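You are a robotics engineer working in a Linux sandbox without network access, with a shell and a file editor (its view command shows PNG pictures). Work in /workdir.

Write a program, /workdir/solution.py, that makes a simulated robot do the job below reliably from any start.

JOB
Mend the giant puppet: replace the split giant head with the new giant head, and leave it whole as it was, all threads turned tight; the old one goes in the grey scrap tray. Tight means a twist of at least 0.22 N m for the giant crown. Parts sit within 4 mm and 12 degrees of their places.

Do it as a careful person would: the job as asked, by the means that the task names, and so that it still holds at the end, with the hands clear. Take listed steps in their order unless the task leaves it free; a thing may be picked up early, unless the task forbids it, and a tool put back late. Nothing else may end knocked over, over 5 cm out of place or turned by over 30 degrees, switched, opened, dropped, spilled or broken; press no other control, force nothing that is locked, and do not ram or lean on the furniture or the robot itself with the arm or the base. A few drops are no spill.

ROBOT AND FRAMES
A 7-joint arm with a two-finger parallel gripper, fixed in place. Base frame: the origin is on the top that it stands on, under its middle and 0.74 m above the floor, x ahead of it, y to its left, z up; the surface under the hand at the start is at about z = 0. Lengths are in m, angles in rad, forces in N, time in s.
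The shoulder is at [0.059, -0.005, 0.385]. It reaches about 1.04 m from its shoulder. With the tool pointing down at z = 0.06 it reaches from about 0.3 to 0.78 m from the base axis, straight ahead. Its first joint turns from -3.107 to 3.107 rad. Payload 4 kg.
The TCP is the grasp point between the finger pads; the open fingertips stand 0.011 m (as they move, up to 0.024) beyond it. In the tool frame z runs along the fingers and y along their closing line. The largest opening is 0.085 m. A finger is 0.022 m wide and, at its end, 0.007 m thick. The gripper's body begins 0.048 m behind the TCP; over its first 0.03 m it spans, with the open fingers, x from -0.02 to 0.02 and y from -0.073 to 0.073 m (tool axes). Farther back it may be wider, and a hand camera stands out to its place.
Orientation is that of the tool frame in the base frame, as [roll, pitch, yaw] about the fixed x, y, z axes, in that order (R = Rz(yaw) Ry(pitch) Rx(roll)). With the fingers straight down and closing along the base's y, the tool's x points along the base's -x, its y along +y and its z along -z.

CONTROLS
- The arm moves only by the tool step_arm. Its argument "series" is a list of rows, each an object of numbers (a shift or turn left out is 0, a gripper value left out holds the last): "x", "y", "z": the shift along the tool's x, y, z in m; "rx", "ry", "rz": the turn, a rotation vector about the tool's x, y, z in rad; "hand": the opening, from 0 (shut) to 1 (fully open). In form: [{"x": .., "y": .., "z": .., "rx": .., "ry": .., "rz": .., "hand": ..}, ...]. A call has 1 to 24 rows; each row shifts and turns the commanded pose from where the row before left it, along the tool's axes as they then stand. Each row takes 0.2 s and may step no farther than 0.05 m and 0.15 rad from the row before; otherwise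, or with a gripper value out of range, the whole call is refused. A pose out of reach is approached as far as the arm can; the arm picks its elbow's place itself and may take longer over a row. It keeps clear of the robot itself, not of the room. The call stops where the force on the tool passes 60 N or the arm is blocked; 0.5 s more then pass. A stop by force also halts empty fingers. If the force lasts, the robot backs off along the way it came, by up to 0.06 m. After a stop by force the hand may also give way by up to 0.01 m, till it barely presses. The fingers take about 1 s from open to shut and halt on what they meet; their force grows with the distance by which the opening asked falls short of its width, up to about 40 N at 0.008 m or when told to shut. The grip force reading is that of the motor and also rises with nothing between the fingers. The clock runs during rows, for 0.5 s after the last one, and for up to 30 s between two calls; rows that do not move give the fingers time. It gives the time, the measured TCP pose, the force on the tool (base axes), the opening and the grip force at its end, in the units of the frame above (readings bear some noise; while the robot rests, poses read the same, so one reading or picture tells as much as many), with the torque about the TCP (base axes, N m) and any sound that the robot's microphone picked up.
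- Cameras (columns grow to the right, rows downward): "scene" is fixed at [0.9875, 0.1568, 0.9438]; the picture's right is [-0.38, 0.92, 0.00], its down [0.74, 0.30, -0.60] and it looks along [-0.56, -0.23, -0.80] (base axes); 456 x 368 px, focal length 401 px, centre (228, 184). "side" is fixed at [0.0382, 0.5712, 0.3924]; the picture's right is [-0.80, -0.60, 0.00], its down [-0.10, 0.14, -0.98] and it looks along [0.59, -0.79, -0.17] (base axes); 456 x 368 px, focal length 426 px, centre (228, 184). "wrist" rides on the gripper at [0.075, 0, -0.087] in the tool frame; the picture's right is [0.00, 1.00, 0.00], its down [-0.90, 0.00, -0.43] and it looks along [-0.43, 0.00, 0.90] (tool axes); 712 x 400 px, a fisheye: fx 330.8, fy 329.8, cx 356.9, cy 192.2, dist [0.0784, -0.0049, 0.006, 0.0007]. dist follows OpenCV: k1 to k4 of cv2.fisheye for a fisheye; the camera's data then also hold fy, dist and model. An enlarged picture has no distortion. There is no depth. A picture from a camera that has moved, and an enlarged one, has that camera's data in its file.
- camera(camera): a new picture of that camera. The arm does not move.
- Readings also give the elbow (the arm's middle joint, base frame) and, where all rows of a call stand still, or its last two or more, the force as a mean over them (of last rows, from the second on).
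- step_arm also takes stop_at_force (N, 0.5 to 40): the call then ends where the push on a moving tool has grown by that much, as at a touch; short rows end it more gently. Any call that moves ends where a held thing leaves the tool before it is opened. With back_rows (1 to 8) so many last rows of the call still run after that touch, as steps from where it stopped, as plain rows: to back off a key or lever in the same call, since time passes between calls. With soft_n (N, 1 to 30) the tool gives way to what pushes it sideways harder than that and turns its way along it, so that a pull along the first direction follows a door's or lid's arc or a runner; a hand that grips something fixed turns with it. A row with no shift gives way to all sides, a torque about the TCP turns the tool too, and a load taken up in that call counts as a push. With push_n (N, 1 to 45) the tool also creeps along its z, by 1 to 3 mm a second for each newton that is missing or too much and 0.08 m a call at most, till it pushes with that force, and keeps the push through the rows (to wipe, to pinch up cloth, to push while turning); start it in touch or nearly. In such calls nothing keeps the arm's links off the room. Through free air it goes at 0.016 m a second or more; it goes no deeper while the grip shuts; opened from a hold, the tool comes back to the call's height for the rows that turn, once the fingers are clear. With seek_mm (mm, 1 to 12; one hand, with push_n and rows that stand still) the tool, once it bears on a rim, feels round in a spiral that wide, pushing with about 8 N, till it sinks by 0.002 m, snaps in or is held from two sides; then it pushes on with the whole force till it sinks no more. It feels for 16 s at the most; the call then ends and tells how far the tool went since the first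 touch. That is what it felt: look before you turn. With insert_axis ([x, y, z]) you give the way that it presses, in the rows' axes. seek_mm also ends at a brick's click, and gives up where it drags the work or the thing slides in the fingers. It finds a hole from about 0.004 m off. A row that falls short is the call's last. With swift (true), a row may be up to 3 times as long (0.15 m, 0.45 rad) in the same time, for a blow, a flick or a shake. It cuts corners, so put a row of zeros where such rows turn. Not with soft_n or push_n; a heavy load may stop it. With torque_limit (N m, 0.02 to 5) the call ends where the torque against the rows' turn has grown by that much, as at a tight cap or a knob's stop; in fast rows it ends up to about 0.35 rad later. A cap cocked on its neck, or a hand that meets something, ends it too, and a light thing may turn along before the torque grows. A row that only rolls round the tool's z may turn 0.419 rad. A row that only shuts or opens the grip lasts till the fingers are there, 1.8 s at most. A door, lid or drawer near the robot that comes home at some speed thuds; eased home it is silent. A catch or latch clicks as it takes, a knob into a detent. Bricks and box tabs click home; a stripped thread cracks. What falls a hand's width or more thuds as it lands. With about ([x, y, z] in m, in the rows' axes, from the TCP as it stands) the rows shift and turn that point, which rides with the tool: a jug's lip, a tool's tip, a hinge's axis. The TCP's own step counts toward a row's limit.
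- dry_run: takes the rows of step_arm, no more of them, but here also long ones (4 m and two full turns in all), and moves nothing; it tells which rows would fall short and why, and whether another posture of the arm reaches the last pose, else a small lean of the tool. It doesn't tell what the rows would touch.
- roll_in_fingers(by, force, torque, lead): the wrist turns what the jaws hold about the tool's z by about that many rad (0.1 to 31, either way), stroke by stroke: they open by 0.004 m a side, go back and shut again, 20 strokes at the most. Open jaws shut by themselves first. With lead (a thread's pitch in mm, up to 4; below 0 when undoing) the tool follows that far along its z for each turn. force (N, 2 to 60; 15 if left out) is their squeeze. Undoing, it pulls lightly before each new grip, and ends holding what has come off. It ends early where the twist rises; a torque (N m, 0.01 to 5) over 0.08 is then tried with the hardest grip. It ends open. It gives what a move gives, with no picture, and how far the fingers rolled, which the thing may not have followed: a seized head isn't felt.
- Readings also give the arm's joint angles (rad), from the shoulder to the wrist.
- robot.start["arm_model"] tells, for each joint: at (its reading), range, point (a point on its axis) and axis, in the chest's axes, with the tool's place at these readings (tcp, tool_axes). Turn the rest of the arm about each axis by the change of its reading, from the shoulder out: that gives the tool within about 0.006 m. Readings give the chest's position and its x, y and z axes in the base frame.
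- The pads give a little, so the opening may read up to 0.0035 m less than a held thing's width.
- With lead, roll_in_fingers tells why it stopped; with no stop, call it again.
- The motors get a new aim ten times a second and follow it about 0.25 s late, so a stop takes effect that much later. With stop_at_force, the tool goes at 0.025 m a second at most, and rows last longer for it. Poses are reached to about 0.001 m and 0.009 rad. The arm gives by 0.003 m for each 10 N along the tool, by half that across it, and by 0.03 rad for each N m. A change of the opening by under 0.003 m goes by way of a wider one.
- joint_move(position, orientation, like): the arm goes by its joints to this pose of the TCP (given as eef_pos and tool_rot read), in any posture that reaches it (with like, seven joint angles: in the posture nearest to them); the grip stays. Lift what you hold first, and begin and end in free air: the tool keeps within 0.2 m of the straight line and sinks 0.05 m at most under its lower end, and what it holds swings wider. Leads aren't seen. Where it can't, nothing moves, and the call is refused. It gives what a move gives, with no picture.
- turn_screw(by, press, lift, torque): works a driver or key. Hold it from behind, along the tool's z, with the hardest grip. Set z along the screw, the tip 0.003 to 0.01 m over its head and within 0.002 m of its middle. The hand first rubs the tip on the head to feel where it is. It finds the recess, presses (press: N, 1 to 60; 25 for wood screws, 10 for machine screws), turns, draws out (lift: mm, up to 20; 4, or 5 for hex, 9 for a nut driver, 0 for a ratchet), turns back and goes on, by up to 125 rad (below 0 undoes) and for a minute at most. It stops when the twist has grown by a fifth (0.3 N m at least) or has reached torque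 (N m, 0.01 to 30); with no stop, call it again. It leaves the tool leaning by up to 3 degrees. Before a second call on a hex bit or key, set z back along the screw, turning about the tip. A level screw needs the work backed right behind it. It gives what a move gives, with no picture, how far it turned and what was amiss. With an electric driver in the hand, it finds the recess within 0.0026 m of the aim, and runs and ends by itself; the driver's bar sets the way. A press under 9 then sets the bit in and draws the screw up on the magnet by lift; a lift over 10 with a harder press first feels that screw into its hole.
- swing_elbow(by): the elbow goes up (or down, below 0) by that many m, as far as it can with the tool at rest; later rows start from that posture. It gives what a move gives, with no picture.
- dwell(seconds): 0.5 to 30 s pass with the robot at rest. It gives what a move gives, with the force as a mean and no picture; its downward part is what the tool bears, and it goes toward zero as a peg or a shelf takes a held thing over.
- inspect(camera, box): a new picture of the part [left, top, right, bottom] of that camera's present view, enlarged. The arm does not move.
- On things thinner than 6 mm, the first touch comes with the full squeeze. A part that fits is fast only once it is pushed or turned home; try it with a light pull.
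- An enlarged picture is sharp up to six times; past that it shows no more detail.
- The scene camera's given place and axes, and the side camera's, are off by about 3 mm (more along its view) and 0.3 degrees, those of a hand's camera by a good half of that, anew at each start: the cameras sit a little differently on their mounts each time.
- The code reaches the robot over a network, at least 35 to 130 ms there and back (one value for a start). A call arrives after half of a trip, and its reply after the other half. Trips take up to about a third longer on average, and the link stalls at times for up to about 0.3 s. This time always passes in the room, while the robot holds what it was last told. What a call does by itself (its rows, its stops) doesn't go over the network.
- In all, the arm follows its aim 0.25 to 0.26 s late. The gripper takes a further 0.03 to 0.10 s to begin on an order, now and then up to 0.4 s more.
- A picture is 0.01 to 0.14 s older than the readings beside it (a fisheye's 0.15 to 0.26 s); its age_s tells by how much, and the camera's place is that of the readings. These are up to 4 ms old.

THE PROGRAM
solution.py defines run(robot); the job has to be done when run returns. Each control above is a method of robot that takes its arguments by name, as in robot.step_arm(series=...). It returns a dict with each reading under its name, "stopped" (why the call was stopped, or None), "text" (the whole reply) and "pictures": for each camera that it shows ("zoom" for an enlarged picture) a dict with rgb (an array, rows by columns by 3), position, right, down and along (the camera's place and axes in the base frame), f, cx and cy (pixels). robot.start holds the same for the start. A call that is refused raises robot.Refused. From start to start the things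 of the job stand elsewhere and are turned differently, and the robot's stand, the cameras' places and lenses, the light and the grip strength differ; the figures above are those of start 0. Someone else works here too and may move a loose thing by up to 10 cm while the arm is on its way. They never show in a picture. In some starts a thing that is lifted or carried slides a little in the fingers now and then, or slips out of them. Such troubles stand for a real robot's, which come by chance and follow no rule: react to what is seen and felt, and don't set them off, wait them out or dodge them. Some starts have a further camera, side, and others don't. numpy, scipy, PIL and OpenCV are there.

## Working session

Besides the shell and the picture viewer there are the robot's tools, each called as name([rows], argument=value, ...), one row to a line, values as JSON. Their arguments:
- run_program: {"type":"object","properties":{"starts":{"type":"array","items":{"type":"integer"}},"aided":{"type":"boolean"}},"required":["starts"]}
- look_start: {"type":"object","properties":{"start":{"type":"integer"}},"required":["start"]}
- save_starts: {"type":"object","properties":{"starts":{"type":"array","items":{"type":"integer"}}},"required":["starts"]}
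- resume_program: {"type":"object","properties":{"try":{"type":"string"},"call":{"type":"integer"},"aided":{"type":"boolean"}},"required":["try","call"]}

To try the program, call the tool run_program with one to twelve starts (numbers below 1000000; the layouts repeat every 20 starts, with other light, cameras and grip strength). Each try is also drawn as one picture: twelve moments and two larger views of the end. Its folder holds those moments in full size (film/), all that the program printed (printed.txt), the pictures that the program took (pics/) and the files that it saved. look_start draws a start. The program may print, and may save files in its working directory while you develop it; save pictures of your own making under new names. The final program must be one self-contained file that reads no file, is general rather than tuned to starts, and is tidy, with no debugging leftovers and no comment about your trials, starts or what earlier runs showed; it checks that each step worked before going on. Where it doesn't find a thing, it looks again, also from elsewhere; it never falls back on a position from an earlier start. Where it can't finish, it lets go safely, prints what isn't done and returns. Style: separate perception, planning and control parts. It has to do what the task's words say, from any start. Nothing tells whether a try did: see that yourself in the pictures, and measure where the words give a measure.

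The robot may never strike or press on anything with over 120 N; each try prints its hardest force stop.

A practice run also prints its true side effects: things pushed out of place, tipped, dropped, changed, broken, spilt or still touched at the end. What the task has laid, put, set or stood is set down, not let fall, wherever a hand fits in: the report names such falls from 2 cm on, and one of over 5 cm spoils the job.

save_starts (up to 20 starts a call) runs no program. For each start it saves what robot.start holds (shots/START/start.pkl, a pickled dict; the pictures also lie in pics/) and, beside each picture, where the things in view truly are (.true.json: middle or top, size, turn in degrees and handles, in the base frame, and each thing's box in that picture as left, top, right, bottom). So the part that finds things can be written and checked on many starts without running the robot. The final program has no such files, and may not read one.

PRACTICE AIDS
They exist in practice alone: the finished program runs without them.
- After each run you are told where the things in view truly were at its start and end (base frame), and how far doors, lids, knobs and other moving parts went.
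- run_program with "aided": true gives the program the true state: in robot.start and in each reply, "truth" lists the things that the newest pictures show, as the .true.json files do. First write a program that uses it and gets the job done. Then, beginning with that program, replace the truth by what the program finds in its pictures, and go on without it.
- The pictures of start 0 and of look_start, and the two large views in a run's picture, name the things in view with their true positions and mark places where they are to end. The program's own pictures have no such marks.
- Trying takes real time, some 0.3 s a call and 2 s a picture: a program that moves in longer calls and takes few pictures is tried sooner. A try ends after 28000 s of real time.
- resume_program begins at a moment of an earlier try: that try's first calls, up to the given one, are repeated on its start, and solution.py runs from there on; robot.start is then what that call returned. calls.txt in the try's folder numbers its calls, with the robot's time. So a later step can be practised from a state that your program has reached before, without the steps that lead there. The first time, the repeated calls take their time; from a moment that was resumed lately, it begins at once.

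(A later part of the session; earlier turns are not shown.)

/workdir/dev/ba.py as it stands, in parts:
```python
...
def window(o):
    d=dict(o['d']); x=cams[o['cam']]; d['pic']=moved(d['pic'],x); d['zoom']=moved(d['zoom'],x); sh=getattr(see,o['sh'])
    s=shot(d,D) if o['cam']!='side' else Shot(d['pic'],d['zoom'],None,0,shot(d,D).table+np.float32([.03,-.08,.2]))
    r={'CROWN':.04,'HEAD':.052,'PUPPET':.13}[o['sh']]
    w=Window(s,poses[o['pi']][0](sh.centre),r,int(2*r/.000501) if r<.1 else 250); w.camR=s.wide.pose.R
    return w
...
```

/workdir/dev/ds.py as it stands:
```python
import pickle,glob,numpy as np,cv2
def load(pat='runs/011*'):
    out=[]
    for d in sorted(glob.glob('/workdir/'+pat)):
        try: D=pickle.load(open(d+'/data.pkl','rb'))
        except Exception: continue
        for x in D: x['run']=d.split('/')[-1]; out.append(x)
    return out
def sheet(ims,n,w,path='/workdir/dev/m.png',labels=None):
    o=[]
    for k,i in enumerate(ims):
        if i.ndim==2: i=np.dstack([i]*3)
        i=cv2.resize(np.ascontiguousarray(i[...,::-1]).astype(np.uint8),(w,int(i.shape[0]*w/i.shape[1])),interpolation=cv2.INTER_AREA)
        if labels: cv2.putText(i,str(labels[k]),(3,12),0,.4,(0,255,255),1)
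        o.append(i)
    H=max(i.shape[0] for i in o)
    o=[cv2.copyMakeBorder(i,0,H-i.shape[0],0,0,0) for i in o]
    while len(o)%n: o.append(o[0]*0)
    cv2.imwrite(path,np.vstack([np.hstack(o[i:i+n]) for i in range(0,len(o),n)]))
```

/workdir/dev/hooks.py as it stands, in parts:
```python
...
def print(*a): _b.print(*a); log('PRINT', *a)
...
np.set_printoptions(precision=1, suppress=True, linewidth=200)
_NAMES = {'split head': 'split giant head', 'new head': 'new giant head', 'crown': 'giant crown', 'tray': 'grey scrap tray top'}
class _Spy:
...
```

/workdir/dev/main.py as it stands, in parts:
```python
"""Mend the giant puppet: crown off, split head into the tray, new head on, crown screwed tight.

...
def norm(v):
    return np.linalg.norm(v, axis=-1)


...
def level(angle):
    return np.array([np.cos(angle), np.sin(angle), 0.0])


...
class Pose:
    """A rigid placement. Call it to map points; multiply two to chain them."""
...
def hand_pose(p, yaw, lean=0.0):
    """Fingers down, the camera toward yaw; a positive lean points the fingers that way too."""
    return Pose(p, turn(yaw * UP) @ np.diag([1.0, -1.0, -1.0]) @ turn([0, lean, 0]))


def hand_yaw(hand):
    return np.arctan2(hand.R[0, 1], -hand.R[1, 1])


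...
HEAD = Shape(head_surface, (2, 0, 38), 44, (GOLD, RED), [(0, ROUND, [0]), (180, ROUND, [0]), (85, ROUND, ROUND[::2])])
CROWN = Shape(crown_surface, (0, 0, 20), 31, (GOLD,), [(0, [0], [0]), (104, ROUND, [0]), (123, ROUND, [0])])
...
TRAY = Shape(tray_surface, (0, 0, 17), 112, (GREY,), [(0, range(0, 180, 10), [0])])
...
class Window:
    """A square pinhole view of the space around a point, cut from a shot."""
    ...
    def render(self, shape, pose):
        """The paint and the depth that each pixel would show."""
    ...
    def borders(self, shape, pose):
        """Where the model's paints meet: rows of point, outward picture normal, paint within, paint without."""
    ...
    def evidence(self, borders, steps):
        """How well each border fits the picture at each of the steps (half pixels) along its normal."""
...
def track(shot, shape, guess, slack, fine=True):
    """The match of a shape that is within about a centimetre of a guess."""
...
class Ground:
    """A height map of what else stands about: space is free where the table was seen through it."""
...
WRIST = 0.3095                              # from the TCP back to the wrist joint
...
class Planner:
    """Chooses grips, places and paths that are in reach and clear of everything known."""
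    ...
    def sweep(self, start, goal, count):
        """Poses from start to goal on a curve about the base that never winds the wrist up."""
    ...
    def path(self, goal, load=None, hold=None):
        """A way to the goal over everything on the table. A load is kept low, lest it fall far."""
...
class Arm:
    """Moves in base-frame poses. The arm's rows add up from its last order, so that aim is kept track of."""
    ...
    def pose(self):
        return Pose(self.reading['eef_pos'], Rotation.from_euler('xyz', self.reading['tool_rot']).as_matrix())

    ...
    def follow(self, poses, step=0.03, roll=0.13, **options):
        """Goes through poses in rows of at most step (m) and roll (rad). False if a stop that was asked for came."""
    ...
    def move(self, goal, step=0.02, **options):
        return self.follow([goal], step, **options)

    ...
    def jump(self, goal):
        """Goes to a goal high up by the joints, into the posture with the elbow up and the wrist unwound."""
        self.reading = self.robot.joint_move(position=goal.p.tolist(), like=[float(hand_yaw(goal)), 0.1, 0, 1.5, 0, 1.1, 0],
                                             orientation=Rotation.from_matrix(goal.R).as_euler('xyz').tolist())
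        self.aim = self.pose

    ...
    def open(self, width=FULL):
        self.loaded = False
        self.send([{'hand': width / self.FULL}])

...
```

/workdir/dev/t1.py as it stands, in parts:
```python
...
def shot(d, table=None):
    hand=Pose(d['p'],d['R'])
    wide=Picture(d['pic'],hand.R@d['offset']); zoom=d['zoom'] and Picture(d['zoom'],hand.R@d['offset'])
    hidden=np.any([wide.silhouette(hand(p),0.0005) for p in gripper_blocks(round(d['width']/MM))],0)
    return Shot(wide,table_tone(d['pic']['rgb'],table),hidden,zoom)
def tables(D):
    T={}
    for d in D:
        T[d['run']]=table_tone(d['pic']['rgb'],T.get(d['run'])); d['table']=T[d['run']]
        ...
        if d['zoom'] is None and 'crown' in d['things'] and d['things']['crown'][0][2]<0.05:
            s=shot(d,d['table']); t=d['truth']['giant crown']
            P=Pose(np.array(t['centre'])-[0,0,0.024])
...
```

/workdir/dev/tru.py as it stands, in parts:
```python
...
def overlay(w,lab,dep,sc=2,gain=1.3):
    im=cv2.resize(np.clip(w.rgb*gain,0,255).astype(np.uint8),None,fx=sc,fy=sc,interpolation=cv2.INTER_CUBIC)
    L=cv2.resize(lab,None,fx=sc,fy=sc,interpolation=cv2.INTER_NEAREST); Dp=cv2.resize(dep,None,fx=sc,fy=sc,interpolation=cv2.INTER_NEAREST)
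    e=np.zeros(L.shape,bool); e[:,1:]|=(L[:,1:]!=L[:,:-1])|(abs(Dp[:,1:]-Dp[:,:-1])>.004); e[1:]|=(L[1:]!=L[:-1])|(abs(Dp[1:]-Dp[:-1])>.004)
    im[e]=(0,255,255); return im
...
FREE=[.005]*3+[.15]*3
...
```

```bash
cd /workdir; sed -n '/> mount_new_head/,/> screw_on/p' runs/016_start0/log.txt | cut -c1-170 | head -60; echo; sed -n '/> slide_down_post/,/> screw_on/p' runs/016_start13/log.txt | cut -c1-170 | head -70
```

```text
 > mount_new_head() #209 t=274
   > overview(new head) #209 t=274
     - observe(new head) True [431.7  15.   -0.2] tilt 0 err [-0.8 -0.6 -0.2] truetilt 0 dyaw 1 q 0.95 0.99 cpu 4.8
   < overview(new head)  [431.7  15.   -0.2] tilt 0 err [-0.8 -0.6 -0.2] truetilt 0 dyaw 1  cpu 12.3
   > grasp(new head) #215 t=291
     - choose(new head) twist -0.97 lean 0.00 -> [ 492.6 -147.   112. ] tilt 0.00 [431.7  15.   -0.2] tilt 0 err [-0.8 -0.6 -0.2] truetilt 0 dyaw 1  cpu 0.3
     - observe(new head) True [431.8  15.8  -0.2] tilt 0 err [-0.7  0.1 -0.2] truetilt 0 dyaw -0 q 0.97 0.99 cpu 4.0
     - choose(new head) twist -0.98 lean 0.00 -> [ 492.6 -147.   112. ] tilt 0.00 [431.8  15.8  -0.2] tilt 0 err [-0.7  0.1 -0.2] truetilt 0 dyaw -0  cpu 0.3
     - observe(new head) True [482.5  27.9  27.3] tilt 92 err [-0.4  0.3  0.1] truetilt 91 q 0.91 0.98 cpu 6.9
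     - choose(new head) None [482.5  27.9  27.3] tilt 92 err [-0.4  0.3  0.1] truetilt 91  cpu 0.2
     - choose(new head) twist 0.76 lean 0.45 -> [621.7  99.    0. ] tilt 0.00 [482.5  27.9  27.3] tilt 92 err [-0.4  0.3  0.1] truetilt 91  cpu 1.8
     - observe(new head) True [483.2  28.3  27. ] tilt 90 err [0.3 0.6 1.2] truetilt 91 q 0.89 0.97 cpu 4.5
     - choose(new head) None [483.2  28.3  27. ] tilt 90 err [0.3 0.6 1.2] truetilt 91  cpu 0.2
     - choose(new head) twist 0.76 lean 0.45 -> [621.7  99.    0. ] tilt 0.00 [483.2  28.3  27. ] tilt 90 err [0.3 0.6 1.2] truetilt 91  cpu 1.7
   < grasp(new head)  [483.2  28.3  27. ] tilt 90 err [ 1.3 -2.4  1.2] truetilt 91  cpu 21.7
   > lift(new head) #255 t=356
     - check_hold(new head)  [479.7  32.5  38.7] tilt 90 err [0.  0.4 1.3] truetilt 91 q 0.90 0.94 cpu 1.8
   < lift(new head)  [479.7  32.5  38.7] tilt 90 err [0.  0.4 1.3] truetilt 91  cpu 1.8
   > lower(new head) #260 t=366
     - check_hold(new head)  [620.4  99.3  18.6] tilt 0 err [-2.  -0.4 -0.4] truetilt 1 dyaw 0 q 0.94 0.98 cpu 0.7
      #265 [0.6204, 0.0968, 0.0831] F [-0.8, -0.3, -0.8] T 0.01 w 0.0507 out of reach, approached as far as the arm can: row 2 (row 2: joint 2, 5 at its end (1 is at the 
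     - check_hold(new head)  [622.5  97.8  15.9] tilt 0 err [-2.  -1.  -1.1] truetilt 1 dyaw 0 q 0.94 0.98 cpu 0.7
      #271 [0.6205, 0.0959, 0.0776] F [-0.4, -0.2, -1.2] T 0.02 w 0.0507 out of reach, approached as far as the arm can: row 5 (row 5: joint 2, 5 at its end (1 is at the 
     - check_hold(new head)  [621.5  97.1  10.4] tilt 1 err [-1.5 -0.9 -0.6] truetilt 2 dyaw 0 q 0.95 0.98 cpu 0.7
      #277 [0.6204, 0.0972, 0.083] F [0.5, 0.3, -0.6] T 0.03 w 0.0507 out of reach, approached as far as the arm can: row 2 (row 2: joint 2, 5 at its end (1 is at the sho
     - check_hold(new head)  [621.4  98.3  15.8] tilt 1 err [-1.8 -0.7 -0.2] truetilt 2 dyaw 1 q 0.94 0.98 cpu 0.8
      #283 [0.6203, 0.0967, 0.079] F [-0.6, 0.7, -0.6] T 0.0 w 0.0507 out of reach, approached as far as the arm can: row 4 (row 4: joint 2, 5 at its end (1 is at the sho
     - check_hold(new head)  [622.3  97.6  12. ] tilt 1 err [-2.1 -1.1 -1. ] truetilt 1 dyaw 0 q 0.94 0.98 cpu 0.7
PRINT Trying again: something is under the new head.
 > recover(new head) #287 t=389
   > set_aside(new head) #288 t=390
         dry would fall short: row 2 (row 2: joint 2, 5 at its end (1 is at the shoulder); short by 0.01 m and 0.017 rad; a
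         dry would fall short: row 3, 4, 5, 6, 7, 8, 9, 10, 11 (row 3: joint 2, 5 at its end (1 is at the shoulder); short 
     - place(new head) -> [661.7 139.    0. ] tilt 0.00 [622.3  97.9  42.7] tilt 1 err [-1.1 -0.8 -0.3] truetilt 1 dyaw 0  cpu 0.1
     > lower(new head) #292 t=392
       - check_hold(new head)  [662.5 138.2  19.7] tilt 0 err [-2.1 -0.6 -0.3] truetilt 1 dyaw 0 q 0.93 0.99 cpu 0.8
        #297 [0.6599, 0.1368, 0.0695] F [0.1, -0.2, -0.3] T -0.02 w 0.0507 out of reach, approached as far as the arm can: row 9 (row 9: joint 2, 5 at its end (1 is at th
       - check_hold(new head)  [661.4 137.5   2.3] tilt 1 err [-1.8 -1.3 -0.6] truetilt 2 dyaw 1 q 0.95 0.98 cpu 0.7
     < lower(new head)  [661.4 137.5   2.3] tilt 1 err [ 0.2 -4.3  2.4] truetilt 0 dyaw 1  cpu 1.6
   < set_aside(new head)  [661.4 137.5   2.3] tilt 1 err [ 0.2 -4.3  2.4] truetilt 0 dyaw 1  cpu 1.7
 < recover(new head)  [661.4 137.5   2.3] tilt 1 err [ 0.2 -4.3  2.4] truetilt 0 dyaw 1  cpu 1.7
 > mount_new_head() #302 t=402
   > overview(new head) #302 t=402
     - observe(new head) True [660.5 142.1  -0.1] tilt 0 err [-1.2  0.1 -0.1] truetilt 0 dyaw 1 q 0.94 0.98 cpu 4.6
   < overview(new head)  [660.5 142.1  -0.1] tilt 0 err [-1.2  0.1 -0.1] truetilt 0 dyaw 1  cpu 12.2
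   > grasp(new head) #309 t=418
     - choose(new head) twist -0.75 lean 0.00 -> [ 492.6 -147.   112. ] tilt 0.00 [660.5 142.1  -0.1] tilt 0 err [-1.2  0.1 -0.1] truetilt 0 dyaw 1  cpu 0.2
     - observe(new head) True [660.5 142.3  -0.1] tilt 0 err [-1.1  0.3 -0.1] truetilt 0 dyaw 0 q 0.92 0.98 cpu 4.0
     - choose(new head) twist -0.76 lean 0.00 -> [ 492.6 -147.   112. ] tilt 0.00 [660.5 142.3  -0.1] tilt 0 err [-1.1  0.3 -0.1] truetilt 0 dyaw 0  cpu 0.2
   < grasp(new head)  [660.5 142.3  -0.1] tilt 0 err [-0.1  0.3 -0.1] truetilt 0 dyaw 0  cpu 5.3
   > lift(new head) #324 t=446
     - check_hold(new head)  [660.7 143.4  12.2] tilt 1 err [-0.9  0.1  1.3] truetilt 0 dyaw 1 q 0.77 0.99 cpu 0.7
   < lift(new head)  [660.7 143.4  12.2] tilt 1 err [-0.9  0.1  1.3] truetilt 0 dyaw 1  cpu 0.7
   > slide_down_post(new head) #328 t=448
     - check_hold(new head)  [ 489.5 -148.9  205.1] tilt 3 err [-0.8  0.2  0.9] truetilt 3 dyaw -0 q 0.92 0.96 cpu 1.8
     - check_hold(new head)  [ 492.8 -147.4  202.1] tilt 0 err [-0.7 -0.1  1.1] truetilt 0 dyaw -0 q 0.93 0.97 cpu 0.7
     - check_hold(new head)  [ 492.9 -146.6  183.4] tilt 0 err [-0.5 -0.6  0.4] truetilt 1 dyaw -1 q 0.95 0.94 cpu 0.8
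      #346 [0.4925, -0.1473, 0.1772] F [-0.6, 0.9, 0.7] T -0.02 w 0.0514 stopped in row 2: TOUCH
     - check_hold(new head)  [ 492.5 -147.3  113.2] tilt 0 err [-0.7  0.1  1.1] truetilt 0 dyaw -0 q 0.93 0.72 cpu 0.8
   < slide_down_post(new head)  [ 492.5 -147.3  113.2] tilt 0 err [-0.7  0.1  1.1] truetilt 0 dyaw -0  cpu 4.2

   > slide_down_post(new head) #239 t=323
     - check_hold(new head)  [ 421.2 -216.5  208.7] tilt 1 err [ -2.5  -9.7 -15.3] truetilt 7 dyaw -1 q 0.84 0.70 cpu 0.8
     - check_hold(new head)  [ 422.5 -217.4  202.3] tilt 0 err [ -1.6 -10.2 -15.7] truetilt 8 dyaw -1 q 0.85 0.66 cpu 0.7
     - check_hold(new head)  [ 422.8 -217.1  182.6] tilt 0 err [ -1.4 -10.9 -16.4] truetilt 8 dyaw -0 q 0.82 0.73 cpu 0.8
      #256 [0.4252, -0.2013, 0.2545] F [0.0, 0.2, 0.2] T 0.01 w 0.0512 stopped in row 4: TOUCH
      #257 [0.4254, -0.2013, 0.2542] F [0.5, -1.2, 1.0] T 0.01 w 0.0512 stopped in row 3: TOUCH
     - check_hold(new head)  [ 423.  -218.1  179. ] tilt 2 err [ -1.3 -11.  -16.2] truetilt 10 dyaw -0 q 0.85 0.69 cpu 0.8
     - check_hold(new head)  [ 422.4 -217.4  184.4] tilt 2 err [ -1.6 -10.3 -15.7] truetilt 10 dyaw -1 q 0.86 0.69 cpu 0.8
     - check_hold(new head)  [ 423.1 -216.6  182.5] tilt 1 err [ -1.8  -9.4 -16.5] truetilt 9 dyaw -1 q 0.84 0.70 cpu 0.7
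     - check_hold(new head)  [ 422.  -216.6  183.7] tilt 1 err [ -1.9  -9.4 -15.4] truetilt 9 dyaw -2 q 0.86 0.69 cpu 0.8
      #283 [0.4253, -0.2024, 0.254] F [-0.2, 0.9, 0.6] T 0.01 w 0.0512 stopped in row 4: TOUCH
      #284 [0.4253, -0.2036, 0.2372] F [-0.1, -0.5, 1.7] T 0.02 w 0.0512 stopped in row 9: TOUCH
     - check_hold(new head)  [ 422.3 -223.8  164. ] tilt 8 err [ -1.3  -9.6 -14.9] truetilt 14 dyaw 1 q 0.86 0.63 cpu 0.8
      #289 [0.4252, -0.2038, 0.2368] F [0.2, -0.9, 0.8] T -0.02 w 0.0512 stopped in row 5: TOUCH
      #290 [0.4254, -0.204, 0.2366] F [-0.4, -1.3, 0.1] T -0.02 w 0.0512 stopped in row 3: TOUCH
     - check_hold(new head)  [ 421.4 -225.3  163.3] tilt 8 err [ -1.5 -10.2 -14.7] truetilt 14 dyaw -0 q 0.87 0.62 cpu 0.9
      #295 [0.4255, -0.2046, 0.2356] F [0.1, -1.8, -1.9] T 0.01 w 0.0512 stopped in row 5: TOUCH
      #296 [0.4256, -0.2048, 0.2354] F [0.4, -1.6, -0.1] T -0.04 w 0.0512 stopped in row 3: TOUCH
     - check_hold(new head)  [ 421.4 -223.8  162.4] tilt 6 err [ -1.5  -9.9 -14.3] truetilt 13 dyaw -0 q 0.86 0.65 cpu 0.6
      #301 [0.4251, -0.2056, 0.2343] F [0.6, -1.7, -1.3] T -0.04 w 0.0512 stopped in row 4: TOUCH
      #302 [0.4256, -0.2063, 0.2327] F [-0.5, -2.8, -2.7] T -0.03 w 0.0512 stopped in row 3: TOUCH
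     - check_hold(new head)  [ 420.4 -223.9  159.2] tilt 4 err [ -2.  -10.8 -15.2] truetilt 11 dyaw -0 q 0.86 0.67 cpu 0.8
      #307 [0.4255, -0.2068, 0.232] F [0.1, -2.0, -1.9] T -0.01 w 0.0512 stopped in row 5: TOUCH
      #308 [0.4254, -0.2072, 0.2306] F [0.6, -1.3, -2.6] T -0.05 w 0.0512 stopped in row 4: TOUCH
     - check_hold(new head)  [ 421.  -223.2  156.4] tilt 3 err [ -2.  -10.4 -15.7] truetilt 10 dyaw 0 q 0.84 0.70 cpu 0.6
PRINT Trying again: the new head does not go down the post.
 > recover(new head) #312 t=390
   - look_on_post(new head) True [ 421.7 -217.5  111.4] tilt 1 err [-0.4 -0.1 -0.7] truetilt 0 dyaw 0 q 0.58 0.87 cpu 2.3
 < recover(new head)  [ 421.7 -217.5  111.4] tilt 1 err [-0.4 -0.1 -0.7] truetilt 0 dyaw 0  cpu 2.3
 > mount_new_head() #318 t=400
 > screw_on_crown() #318 t=400
```

```bash
cd /workdir/dev; cat > t7.py <<'E'
from t1 import *
from tru import overlay
D=ds.load('runs/016_start13'); tables(D)
ims=[]
for d in D:
    if 230<d['n']<256 and d['tag'].startswith('check_hold'):
        s=shot(d,d['table']); g=Pose(*d['things']['new head']); m=track(s,HEAD,g,FREE)
        w=Window(s,m.pose(HEAD.centre),1.3*HEAD.radius,200)
        ims.append(overlay(w,*w.render(HEAD,m.pose))); print(d['n'],m.quality,d['truth']['new giant head'],d['p'])
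D=ds.load('runs/016_start7'); tables(D)
for d in D:
    if 185<d['n']<199 and 'tray' in d['tag']:
        s=shot(d,d['table']); ims.append(d['pic']['rgb']); 
        g=Pose(*d['things']['tray']); w=Window(s,g(TRAY.centre),1.35*TRAY.radius,200); ims.append(overlay(w,*w.render(TRAY,g)))
ds.sheet(ims,4,400)
E
python t7.py
```

```text
238 0.6764415958615647 {'name': 'new giant head', 'centre': [0.25, -0.184, 0.049], 'size': [0.052, 0.068, 0.072], 'yaw': 71.0, 'tilt': 0, 'foot_top_z': [0.013, 0.085]} [ 0.2 -0.2  0.1]
243 0.8221066547437099 {'name': 'new giant head', 'centre': [0.425, -0.203, 0.26], 'size': [0.052, 0.068, 0.072], 'yaw': 170.0, 'tilt': 7, 'foot_top_z': [0.22, 0.301]} [ 0.4 -0.2  0.3]
250 0.852646926786369 {'name': 'new giant head', 'centre': [0.425, -0.203, 0.254], 'size': [0.052, 0.068, 0.072], 'yaw': 171.0, 'tilt': 8, 'foot_top_z': [0.214, 0.294]} [ 0.4 -0.2  0.3]
254 0.8156607008536381 {'name': 'new giant head', 'centre': [0.425, -0.202, 0.235], 'size': [0.052, 0.068, 0.072], 'yaw': 172.0, 'tilt': 8, 'foot_top_z': [0.194, 0.275]} [ 0.4 -0.2  0.3]
```

View /workdir/dev/m.png

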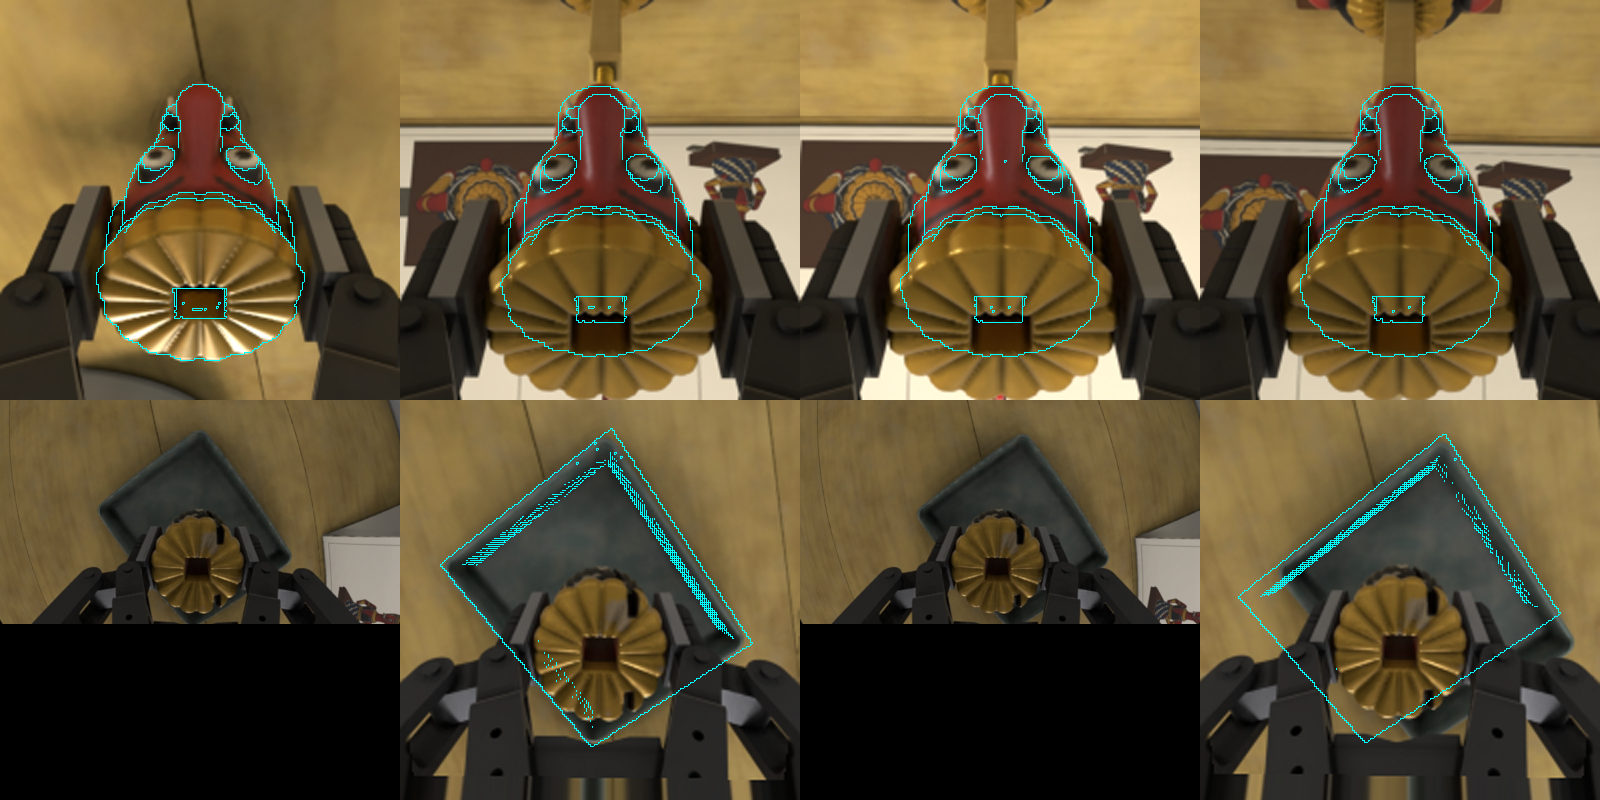

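```bash
cd /workdir/dev; cat > t8.py <<'E'
from t1 import *
import time
def edges(window,shape,pose):
    b=window.borders(shape,pose)
    if not len(b): return 0
    e=window.evidence(b,np.arange(-4,4.1,0.5)); seen=e.max(1)>0
    return e[seen,6:11].max(1).mean() if seen.any() else 0
D=ds.load('runs/016_start1*')+ds.load('runs/016_start[047]'); tables(D)
N={'new head':'new giant head','split head':'split giant head','crown':'giant crown'}
last=None
for d in D:
    if d['tag'].startswith('check_hold'):
        n=d['tag'][11:-1]
        if (d['run'],n)==last and not (d['run'].endswith('13') and d['n']<260): continue
        last=d['run'],n
        sh=CROWN if n=='crown' else HEAD
        s=shot(d,d['table']); g=Pose(*d['things'][n]); t=d['truth'][N[n]]
        o=[]
        for dz in (0,-0.014,0.014):
            m=track(s,sh,Pose(g.p+dz*d['R'][:,2],g.R),FREE)
            w=Window(s,m.pose(sh.centre),1.35*sh.radius,100)
            c=m.pose((0.0042,0,0.036) if sh is HEAD else (0,0,0.024))
            o.append('err %4.1f q %.2f a %.2f e %.2f'%(1000*norm(c-t['centre']),m.quality,m.alone,edges(w,sh,m.pose)))
        print(d['run'][4:],d['n'],n[:5],' | '.join(o))
E
time python t8.py
```

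```text
start1 148 crown err  0.6 q 0.79 a 0.58 e 0.60 | err  0.5 q 0.79 a 0.57 e 0.61 | err 13.5 q 0.41 a 0.36 e 0.20
start1 195 split err  1.3 q 0.79 a 0.83 e 0.86 | err  1.4 q 0.79 a 0.82 e 0.85 | err 16.1 q 0.77 a 0.47 e 0.48
start1 240 new h err  0.9 q 0.86 a 0.89 e 0.85 | err  1.0 q 0.85 a 0.88 e 0.85 | err 19.8 q 0.80 a 0.54 e 0.37
start1 309 crown err  2.1 q 0.79 a 0.89 e 0.63 | err  2.2 q 0.79 a 0.88 e 0.64 | err  2.4 q 0.79 a 0.88 e 0.64
start10 125 crown err  0.5 q 0.85 a 0.56 e 0.66 | err  0.5 q 0.85 a 0.55 e 0.68 | err 13.1 q 0.45 a 0.37 e 0.20
start10 171 split err  1.0 q 0.83 a 0.74 e 0.86 | err  1.0 q 0.83 a 0.73 e 0.86 | err 12.7 q 0.82 a 0.34 e 0.50
start10 217 new h err  1.0 q 0.86 a 0.87 e 0.87 | err  1.0 q 0.87 a 0.87 e 0.87 | err 18.9 q 0.84 a 0.52 e 0.59
start10 271 crown err  1.9 q 0.85 a 0.91 e 0.70 | err  2.0 q 0.85 a 0.91 e 0.69 | err  2.1 q 0.84 a 0.91 e 0.70
start11 143 crown err  0.6 q 0.92 a 0.54 e 0.67 | err  0.5 q 0.92 a 0.53 e 0.67 | err  0.6 q 0.92 a 0.54 e 0.68
start11 194 split err  0.9 q 0.77 a 0.98 e 0.80 | err  0.8 q 0.77 a 0.98 e 0.79 | err  0.8 q 0.76 a 0.98 e 0.78
start11 240 new h err  0.8 q 0.88 a 0.98 e 0.88 | err  0.8 q 0.89 a 0.98 e 0.86 | err 18.0 q 0.87 a 0.69 e 0.54
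start11 301 crown err  1.0 q 0.91 a 0.97 e 0.75 | err  0.9 q 0.91 a 0.97 e 0.76 | err  1.0 q 0.91 a 0.97 e 0.76
start12 149 crown err  0.8 q 0.84 a 0.57 e 0.65 | err  0.9 q 0.85 a 0.57 e 0.65 | err 12.9 q 0.38 a 0.32 e 0.19
start12 195 split err  0.5 q 0.80 a 0.98 e 0.89 | err  0.5 q 0.80 a 0.98 e 0.89 | err 19.2 q 0.70 a 0.57 e 0.36
start12 239 new h err  0.7 q 0.89 a 0.89 e 0.82 | err  0.7 q 0.89 a 0.90 e 0.82 | err 20.5 q 0.84 a 0.57 e 0.45
start12 298 crown err  1.4 q 0.89 a 0.94 e 0.79 | err  1.5 q 0.89 a 0.94 e 0.77 | err  1.4 q 0.88 a 0.94 e 0.77
start13 146 crown err  0.9 q 0.92 a 0.51 e 0.68 | err  1.0 q 0.93 a 0.50 e 0.68 | err  0.7 q 0.92 a 0.50 e 0.68
start13 150 crown err  0.6 q 0.92 a 0.52 e 0.69 | err  0.7 q 0.93 a 0.52 e 0.69 | err  0.6 q 0.92 a 0.53 e 0.69
start13 156 crown err  0.8 q 0.93 a 0.97 e 0.78 | err  0.8 q 0.93 a 0.97 e 0.77 | err  0.8 q 0.92 a 0.97 e 0.78
start13 161 crown err  0.6 q 0.93 a 0.96 e 0.78 | err  0.6 q 0.93 a 0.97 e 0.77 | err  0.6 q 0.93 a 0.97 e 0.78
start13 192 split err  0.5 q 0.79 a 0.98 e 0.84 | err  0.6 q 0.80 a 0.98 e 0.84 | err  0.5 q 0.79 a 0.98 e 0.84
start13 200 split err  0.3 q 0.68 a 0.99 e 0.71 | err  0.3 q 0.68 a 0.99 e 0.72 | err 22.4 q 0.67 a 0.77 e 0.36
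start13 205 split err  0.6 q 0.63 a 0.99 e 0.65 | err  0.6 q 0.63 a 0.99 e 0.65 | err 21.9 q 0.60 a 0.75 e 0.31
start13 238 new h err  0.5 q 0.68 a 0.97 e 0.77 | err  0.5 q 0.66 a 0.97 e 0.76 | err 17.7 q 0.74 a 0.83 e 0.59
start13 243 new h err 18.4 q 0.82 a 0.71 e 0.52 | err  1.0 q 0.84 a 0.93 e 0.83 | err 19.1 q 0.83 a 0.69 e 0.52
start13 250 new h err 18.8 q 0.85 a 0.66 e 0.52 | err  0.9 q 0.85 a 0.92 e 0.84 | err 18.9 q 0.84 a 0.67 e 0.51
start13 254 new h err 19.3 q 0.82 a 0.73 e 0.53 | err  1.0 q 0.84 a 0.96 e 0.82 | err 19.9 q 0.83 a 0.70 e 0.54
start13 259 new h err 19.3 q 0.85 a 0.68 e 0.54 | err  0.5 q 0.87 a 0.96 e 0.86 | err 19.7 q 0.83 a 0.69 e 0.54
start13 341 crown err  1.4 q 0.94 a 0.96 e 0.81 | err  1.2 q 0.94 a 0.96 e 0.81 | err  1.4 q 0.93 a 0.96 e 0.80
start0 144 crown err  1.3 q 0.95 a 0.43 e 0.73 | err  1.3 q 0.95 a 0.42 e 0.72 | err  9.2 q 0.52 a 0.39 e 0.24
start0 190 split err  1.1 q 0.83 a 0.84 e 0.87 | err  1.1 q 0.83 a 0.83 e 0.85 | err  1.1 q 0.83 a 0.84 e 0.86
start0 258 new h err  1.3 q 0.90 a 0.94 e 0.69 | err  1.3 q 0.90 a 0.93 e 0.71 | err  1.3 q 0.90 a 0.94 e 0.71
start0 378 crown err  1.2 q 0.95 a 0.98 e 0.82 | err  1.0 q 0.95 a 0.98 e 0.83 | err  1.2 q 0.95 a 0.98 e 0.82
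start4 134 crown err  0.7 q 0.95 a 0.43 e 0.72 | err  0.5 q 0.95 a 0.43 e 0.72 | err  0.6 q 0.94 a 0.44 e 0.74
start4 183 split err  0.8 q 0.76 a 0.99 e 0.74 | err  0.7 q 0.75 a 0.99 e 0.73 | err  0.7 q 0.75 a 0.99 e 0.74
start4 225 new h err  0.7 q 0.94 a 0.95 e 0.94 | err  0.7 q 0.95 a 0.95 e 0.94 | err  0.7 q 0.94 a 0.94 e 0.94
start4 294 crown err  1.3 q 0.95 a 0.97 e 0.79 | err  1.2 q 0.95 a 0.97 e 0.79 | err  1.2 q 0.95 a 0.97 e 0.80
start7 138 crown err  0.8 q 0.92 a 0.58 e 0.70 | err  0.7 q 0.92 a 0.56 e 0.69 | err 11.0 q 0.50 a 0.45 e 0.31
start7 187 split err  0.4 q 0.83 a 0.79 e 0.62 | err  0.4 q 0.83 a 0.79 e 0.62 | err 12.1 q 0.80 a 0.38 e 0.47
start7 608 new h err  0.5 q 0.96 a 0.97 e 0.96 | err  0.5 q 0.97 a 0.97 e 0.94 | err  0.5 q 0.97 a 0.96 e 0.96
start7 661 crown err  2.2 q 0.94 a 0.96 e 0.79 | err  2.0 q 0.94 a 0.96 e 0.78 | err  2.2 q 0.93 a 0.96 e 0.80
real	0m56.446s
user	1m6.510s
sys	0m3.093s
```

```bash
cd /workdir; ls runs/016_start0; sed -n 255,270p runs/016_start0/calls.txt | cut -c1-200; tail -1 runs/016_start0/log.txt; python - <<'E'
import pickle,numpy as np
s=pickle.load(open('shots/0/start.pkl','rb'))
for k,v in s['arm_model'].items(): print(k,v)
import sys; sys.path.insert(0,'dev')
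from main import *
D=pickle.load(open('runs/016_start0/data.pkl','rb'))
for d in D:
    if 215<d['n']<300:
        h=Pose(d['p'],d['R']); t=d['truth']['new giant head']
        print(d['n'],d['tag'],h.p.round(3),'yaw %.2f lean %.2f'%(hand_yaw(h),np.pi-h.tilt),h.R[:,2].round(2),'wrist',h([0,0,-WRIST]).round(3),t['centre'],t['tilt'])
E
```

```text
calls.txt
data.pkl
film
film.png
ground.npy
log.txt
pics
printed.txt
solution.py
255 356.1 s step_arm
256 357.3 s step_arm
257 358.0 s step_arm
258 358.1 s camera
259 358.1 s inspect
260 365.6 s step_arm
261 366.3 s step_arm
262 366.3 s camera
263 366.4 s inspect
264 367.9 s step_arm
265 369.6 s step_arm
266 370.4 s step_arm
267 370.4 s camera
268 370.5 s inspect
269 372.1 s step_arm
270 374.0 s step_arm
END clock 712.5 calls 512 cpu 119.612469174 min elbow 0.1366 offset [-2.2  1.2  2.1]
at [-0.25063, 0.00908, 0.07889, 1.52402, -0.0007, 1.60867, -2.8119]
range [[-3.05433, 3.05433], [-2.19911, 2.19911], [-3.05433, 3.05433], [0.03491, 2.53073], [-3.05433, 3.05433], [-2.04204, 2.04204], [-3.05433, 3.05433]]
point [[0.06, 0.0, -0.1283], [0.0587, -0.0052, 0.0], [0.0589, -0.0119, 0.2104], [0.0628, -0.0063, 0.4208], [0.262, -0.0677, 0.4287], [0.3622, -0.1017, 0.4327], [0.3622, -0.1016, 0.2652]]
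axis [[0.0, 0.0, 1.0], [0.248, 0.9688, 0.0], [-0.0087, 0.0022, -1.0], [0.3236, 0.9462, -0.0007], [-0.9455, 0.3233, -0.0378], [0.3236, 0.9462, 0.0001], [0.0, -0.0001, 1.0]]
slides [False, False, False, False, False, False, False]
tcp [0.3622, -0.1015, 0.1232]
tool_axes [[-1.0, -0.0002, 0.0], [-0.0002, 1.0, 0.0001], [0.0, 0.0001, -1.0]]
221 observe(new head) [0.432 0.015 0.13 ] yaw -0.91 lean 0.00 [ 0.  0. -1.] wrist [0.431 0.015 0.439] [0.43, 0.019, 0.036] 0
232  [0.432 0.016 0.06 ] yaw -0.93 lean 0.01 [-0.01 -0.   -1.  ] wrist [0.434 0.017 0.37 ] [0.501, 0.059, 0.028] 91
236 observe(new head) [0.432 0.015 0.13 ] yaw -0.93 lean 0.01 [-0.01 -0.   -1.  ] wrist [0.434 0.016 0.44 ] [0.501, 0.059, 0.028] 91
242 observe(new head) [0.538 0.107 0.091] yaw 0.95 lean 0.45 [-0.25 -0.35 -0.9 ] wrist [0.617 0.216 0.37 ] [0.501, 0.059, 0.028] 91
253 grasp(new head) [0.522 0.083 0.03 ] yaw 0.96 lean 0.45 [-0.25 -0.35 -0.9 ] wrist [0.6   0.193 0.309] [0.501, 0.059, 0.028] 91
258 check_hold(new head) [0.522 0.084 0.042] yaw 0.96 lean 0.45 [-0.25 -0.35 -0.9 ] wrist [0.6   0.193 0.321] [0.5, 0.062, 0.04] 91
262 check_hold(new head) [0.619 0.098 0.086] yaw 0.40 lean 1.12 [ 0.84  0.32 -0.44] wrist [ 0.359 -0.001  0.221] [0.619, 0.102, 0.055] 1
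267 check_hold(new head) [0.62  0.097 0.083] yaw 0.40 lean 1.12 [ 0.84  0.32 -0.44] wrist [ 0.36  -0.002  0.218] [0.621, 0.101, 0.053] 1
273 check_hold(new head) [0.62  0.096 0.078] yaw 0.40 lean 1.11 [ 0.84  0.32 -0.45] wrist [ 0.362 -0.003  0.216] [0.62, 0.1, 0.047] 2
279 check_hold(new head) [0.62  0.097 0.083] yaw 0.39 lean 1.12 [ 0.84  0.31 -0.44] wrist [ 0.36  -0.     0.219] [0.62, 0.101, 0.052] 2
285 check_hold(new head) [0.62  0.097 0.079] yaw 0.40 lean 1.12 [ 0.84  0.32 -0.44] wrist [ 0.36  -0.002  0.215] [0.621, 0.101, 0.049] 1
294 check_hold(new head) [0.66  0.137 0.087] yaw 0.40 lean 1.12 [ 0.84  0.32 -0.43] wrist [0.4   0.038 0.221] [0.661, 0.141, 0.056] 1
299 check_hold(new head) [0.66  0.137 0.07 ] yaw 0.41 lean 1.11 [ 0.84  0.33 -0.44] wrist [0.401 0.036 0.206] [0.66, 0.141, 0.039] 2
```

View /workdir/runs/016_start0/film.png

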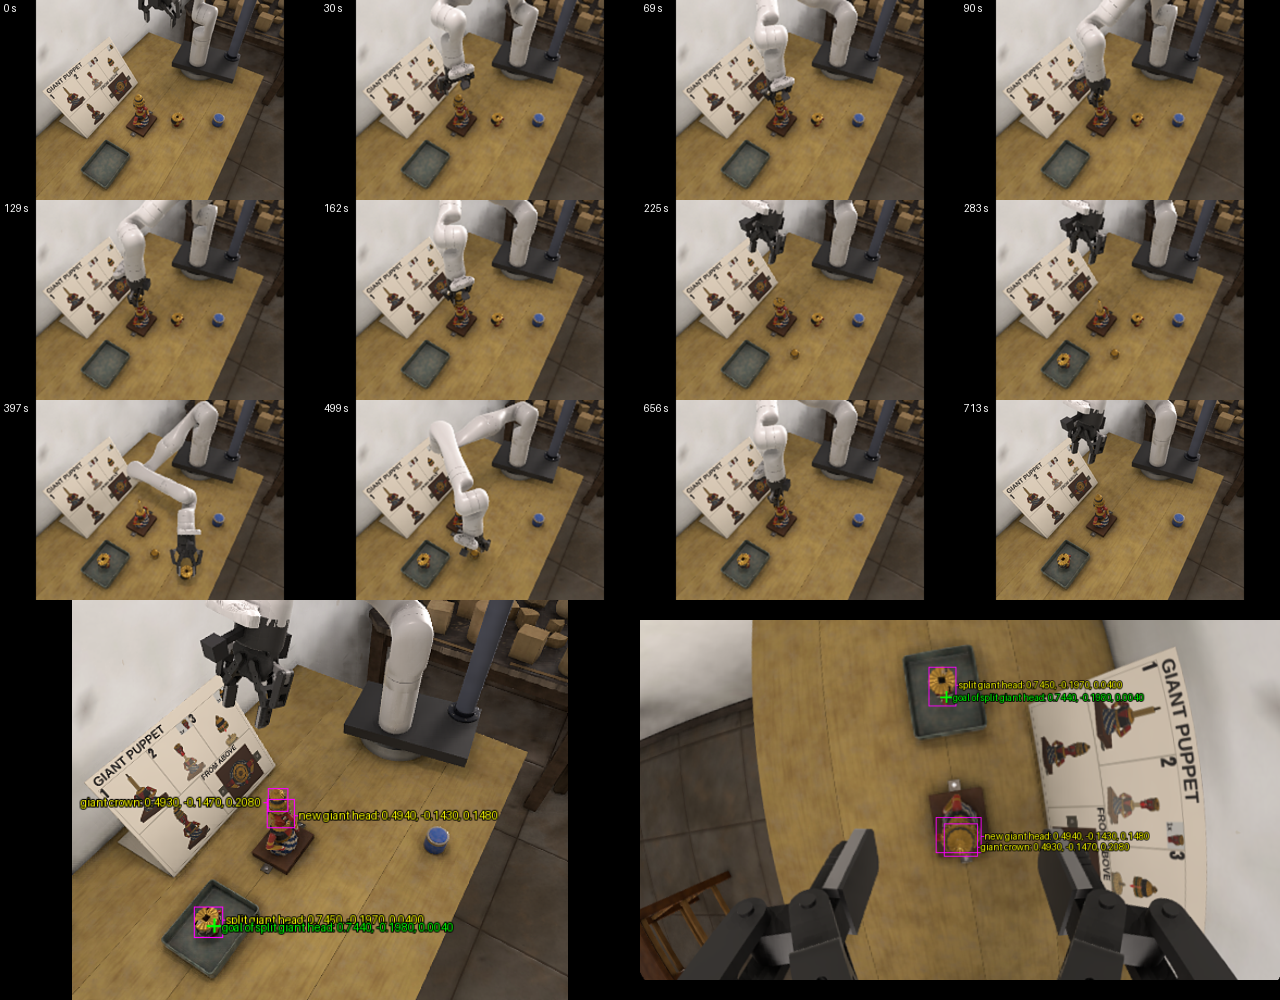

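```bash
cd /workdir/dev; cat > exp1.py <<'E'

def run(robot):
    np.set_printoptions(precision=2,suppress=True,linewidth=200)
    arm=Arm(robot); pl=Planner(arm,Ground(),[])
    H=0.35
    def P(r,z,tw,lean): 
        p=arm.shoulder+r*level(H); return hand_pose(np.r_[p[:2],z],H+tw,lean)
    def show(t):
        r=arm.reading; print(t,'t=%.1f'%r['clock'],np.array(r['joint angles']),np.array(r['elbow']), 'OUT' if 'out of reach' in r['text'] else '')
    def reset(r):
        arm.follow(pl.sweep(arm.aim,P(r,0.3,0,0),8)); arm.jump(P(r,0.3,0,0)); arm.move(P(r,0.15,0,0))
    arm.jump(P(0.45,0.4,0,0))
    print(robot.dry_run(series=[{'x':0.05,'ry':0.5}]))
    for r,tw,l0,l1,swing in [(0.5,0,-0.6,1.1,0),(0.5,1.57,-0.8,0.8,0),(0.5,1.57,-0.8,0.8,1),(0.5,0.7,-0.6,1.0,0),(0.5,0.7,-0.6,1.0,1),(0.5,0.3,-0.6,1.0,1),(0.38,1.57,-0.8,0.8,1),(0.38,1.57,-0.8,0.8,0)]:
        reset(r); arm.move(P(r,0.15,tw,0)); print('---',r,tw,swing)
        for l in list(np.arange(0,l0,-0.3))+list(np.linspace(l0,l1,7))+list(np.arange(l1-0.3,0,-0.3))+[0]:
            arm.move(P(r,0.15,tw,l)); 
            if swing:
                try: arm.reading=robot.swing_elbow(by=0.3)
                except robot.Refused as e: print(e)
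            show('%5.2f'%l)
            if arm.reading['elbow'][2]<0.3: break
    print(arm.reading['text'])
E
cat main.py exp1.py > ../solution.py
```

```text
(no output)
```

run_program(starts=[0], aided=true)

```text
start 0: the program ran to its end; ended at 274 s after 190 calls; force stops 0; side effects: none; picture: runs/017_start0/film.png
truly, at the start (base frame, m): new giant head middle [0.43, 0.019, 0.036], turned -143.0 degrees; giant crown middle [0.493, -0.147, 0.208], turned 171.0 degrees; split giant head middle [0.494, -0.143, 0.148], turned 171.0 degrees; grey scrap tray top [0.744, -0.198, 0.004], turned 171.0 degrees
truly, at the end (base frame, m): new giant head middle [0.43, 0.019, 0.036], turned -143.0 degrees; giant crown middle [0.493, -0.147, 0.208], turned 171.0 degrees; split giant head middle [0.494, -0.143, 0.148], turned 171.0 degrees; grey scrap tray top [0.744, -0.198, 0.004], turned 171.0 degrees; blue paint tin middle [0.347, 0.202, 0.025], turned 175.0 degrees
.06 0.69] OUT
--- 0.38 1.57 1
 0.00 t=221.2 [ 0.18  0.59 -0.22  2.07  0.26  0.5   1.33] [0.29 0.04 0.73] OUT
-0.30 t=223.2 [0.62 0.62 0.07 2.05 0.47 0.58 0.94] [0.26 0.14 0.72] OUT
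-0.60 t=225.3 [0.93 0.75 0.23 1.99 0.59 0.75 0.67] [0.24 0.23 0.69] OUT
-0.80 t=227.4 [0.97 0.87 0.14 1.9  0.72 0.96 0.47] [0.25 0.26 0.66] OUT
-0.53 t=229.4 [0.78 0.71 0.07 2.   0.68 0.77 0.62] [0.26 0.19 0.71] OUT
-0.27 t=231.4 [ 0.5   0.62 -0.08  2.06  0.57  0.6   0.87] [0.28 0.11 0.73] OUT
 0.00 t=233.9 [ 0.25  0.59 -0.12  2.07  0.14  0.49  1.44] [0.28 0.05 0.73] OUT
 0.27 t=236.2 [-0.08  0.64 -0.28  2.05 -0.18  0.53  1.93] [ 0.31 -0.03  0.73] OUT
 0.53 t=239.0 [-0.1   0.72 -0.05  1.98 -0.67  0.78  2.53] [ 0.34 -0.03  0.7 ] OUT
 0.80 t=241.0 [-0.29  0.88 -0.14  1.89 -0.71  0.97  2.68] [ 0.37 -0.1   0.65] OUT
 0.50 t=243.1 [-0.06  0.71 -0.04  1.99 -0.66  0.76  2.5 ] [ 0.33 -0.02  0.71] OUT
 0.20 t=245.1 [ 0.26  0.6   0.12  2.07 -0.5   0.58  2.2 ] [0.29 0.05 0.73] OUT
 0.00 t=247.1 [ 0.56  0.59  0.31  2.09 -0.34  0.51  1.92] [0.26 0.12 0.73] OUT
--- 0.38 1.57 0
 0.00 t=260.9 [-0.13  0.7  -0.68  2.06  0.75  0.64  0.86] [ 0.33 -0.04  0.71] 
-0.30 t=262.1 [ 0.24  0.69 -0.48  2.04  0.89  0.79  0.54] [0.32 0.05 0.71] 
-0.60 t=263.2 [ 0.53  0.79 -0.36  1.97  0.97  1.03  0.32] [0.32 0.15 0.68] 
-0.80 t=264.2 [ 0.67  0.9  -0.29  1.89  0.97  1.19  0.23] [0.32 0.2  0.65] 
-0.53 t=265.4 [ 0.48  0.76 -0.38  1.99  0.96  0.97  0.35] [0.32 0.13 0.69] 
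-0.27 t=266.5 [ 0.2   0.68 -0.49  2.04  0.87  0.77  0.59] [0.32 0.05 0.72] 
 0.00 t=267.7 [-0.13  0.69 -0.66  2.06  0.73  0.63  0.89] [ 0.32 -0.04  0.71] 
 0.27 t=268.8 [-0.46  0.83 -0.87  2.03  0.59  0.62  1.19] [ 0.33 -0.14  0.68] 
 0.53 t=270.0 [-0.69  1.04 -1.02  1.96  0.5   0.7   1.42] [ 0.33 -0.24  0.6 ] 
 0.80 t=271.1 [-0.84  1.28 -1.11  1.86  0.42  0.83  1.61] [ 0.32 -0.3   0.51] 
 0.50 t=272.3 [-0.66  1.01 -1.    1.97  0.5   0.69  1.4 ] [ 0.34 -0.22  0.61] 
 0.20 t=273.5 [-0.38  0.78 -0.81  2.04  0.61  0.61  1.13] [ 0.33 -0.12  0.69] 
 0.00 t=274.4 [-0.12  0.69 -0.64  2.06  0.71  0.63  0.9 ] [ 0.32 -0.04  0.71] 
clock: 274.4
eef_pos: [0.4156, 0.1243, 0.15]
tool_rot: [-3.14, 0.002, 1.915]
wrist_force: [0.4, -0.3, -0.1]
ft_torque: [0.01, 0.02, 0.01]
width: 0.0854
gripper_force: 0.1
joint angles: [-0.115, 0.688, -0.644, 2.059, 0.71, 0.627, 0.897]
elbow: [0.3222, -0.0392, 0.7107]
joints allow a turn about the tool's z of: [5.76, -2.618]
chest position: [-0.0, -0.0003, 0.3847]
chest axes: [[1.0, 0.0, 0.0], [0.0, 1.0, 0.0], [0.0, 0.0, 1.0]]
```

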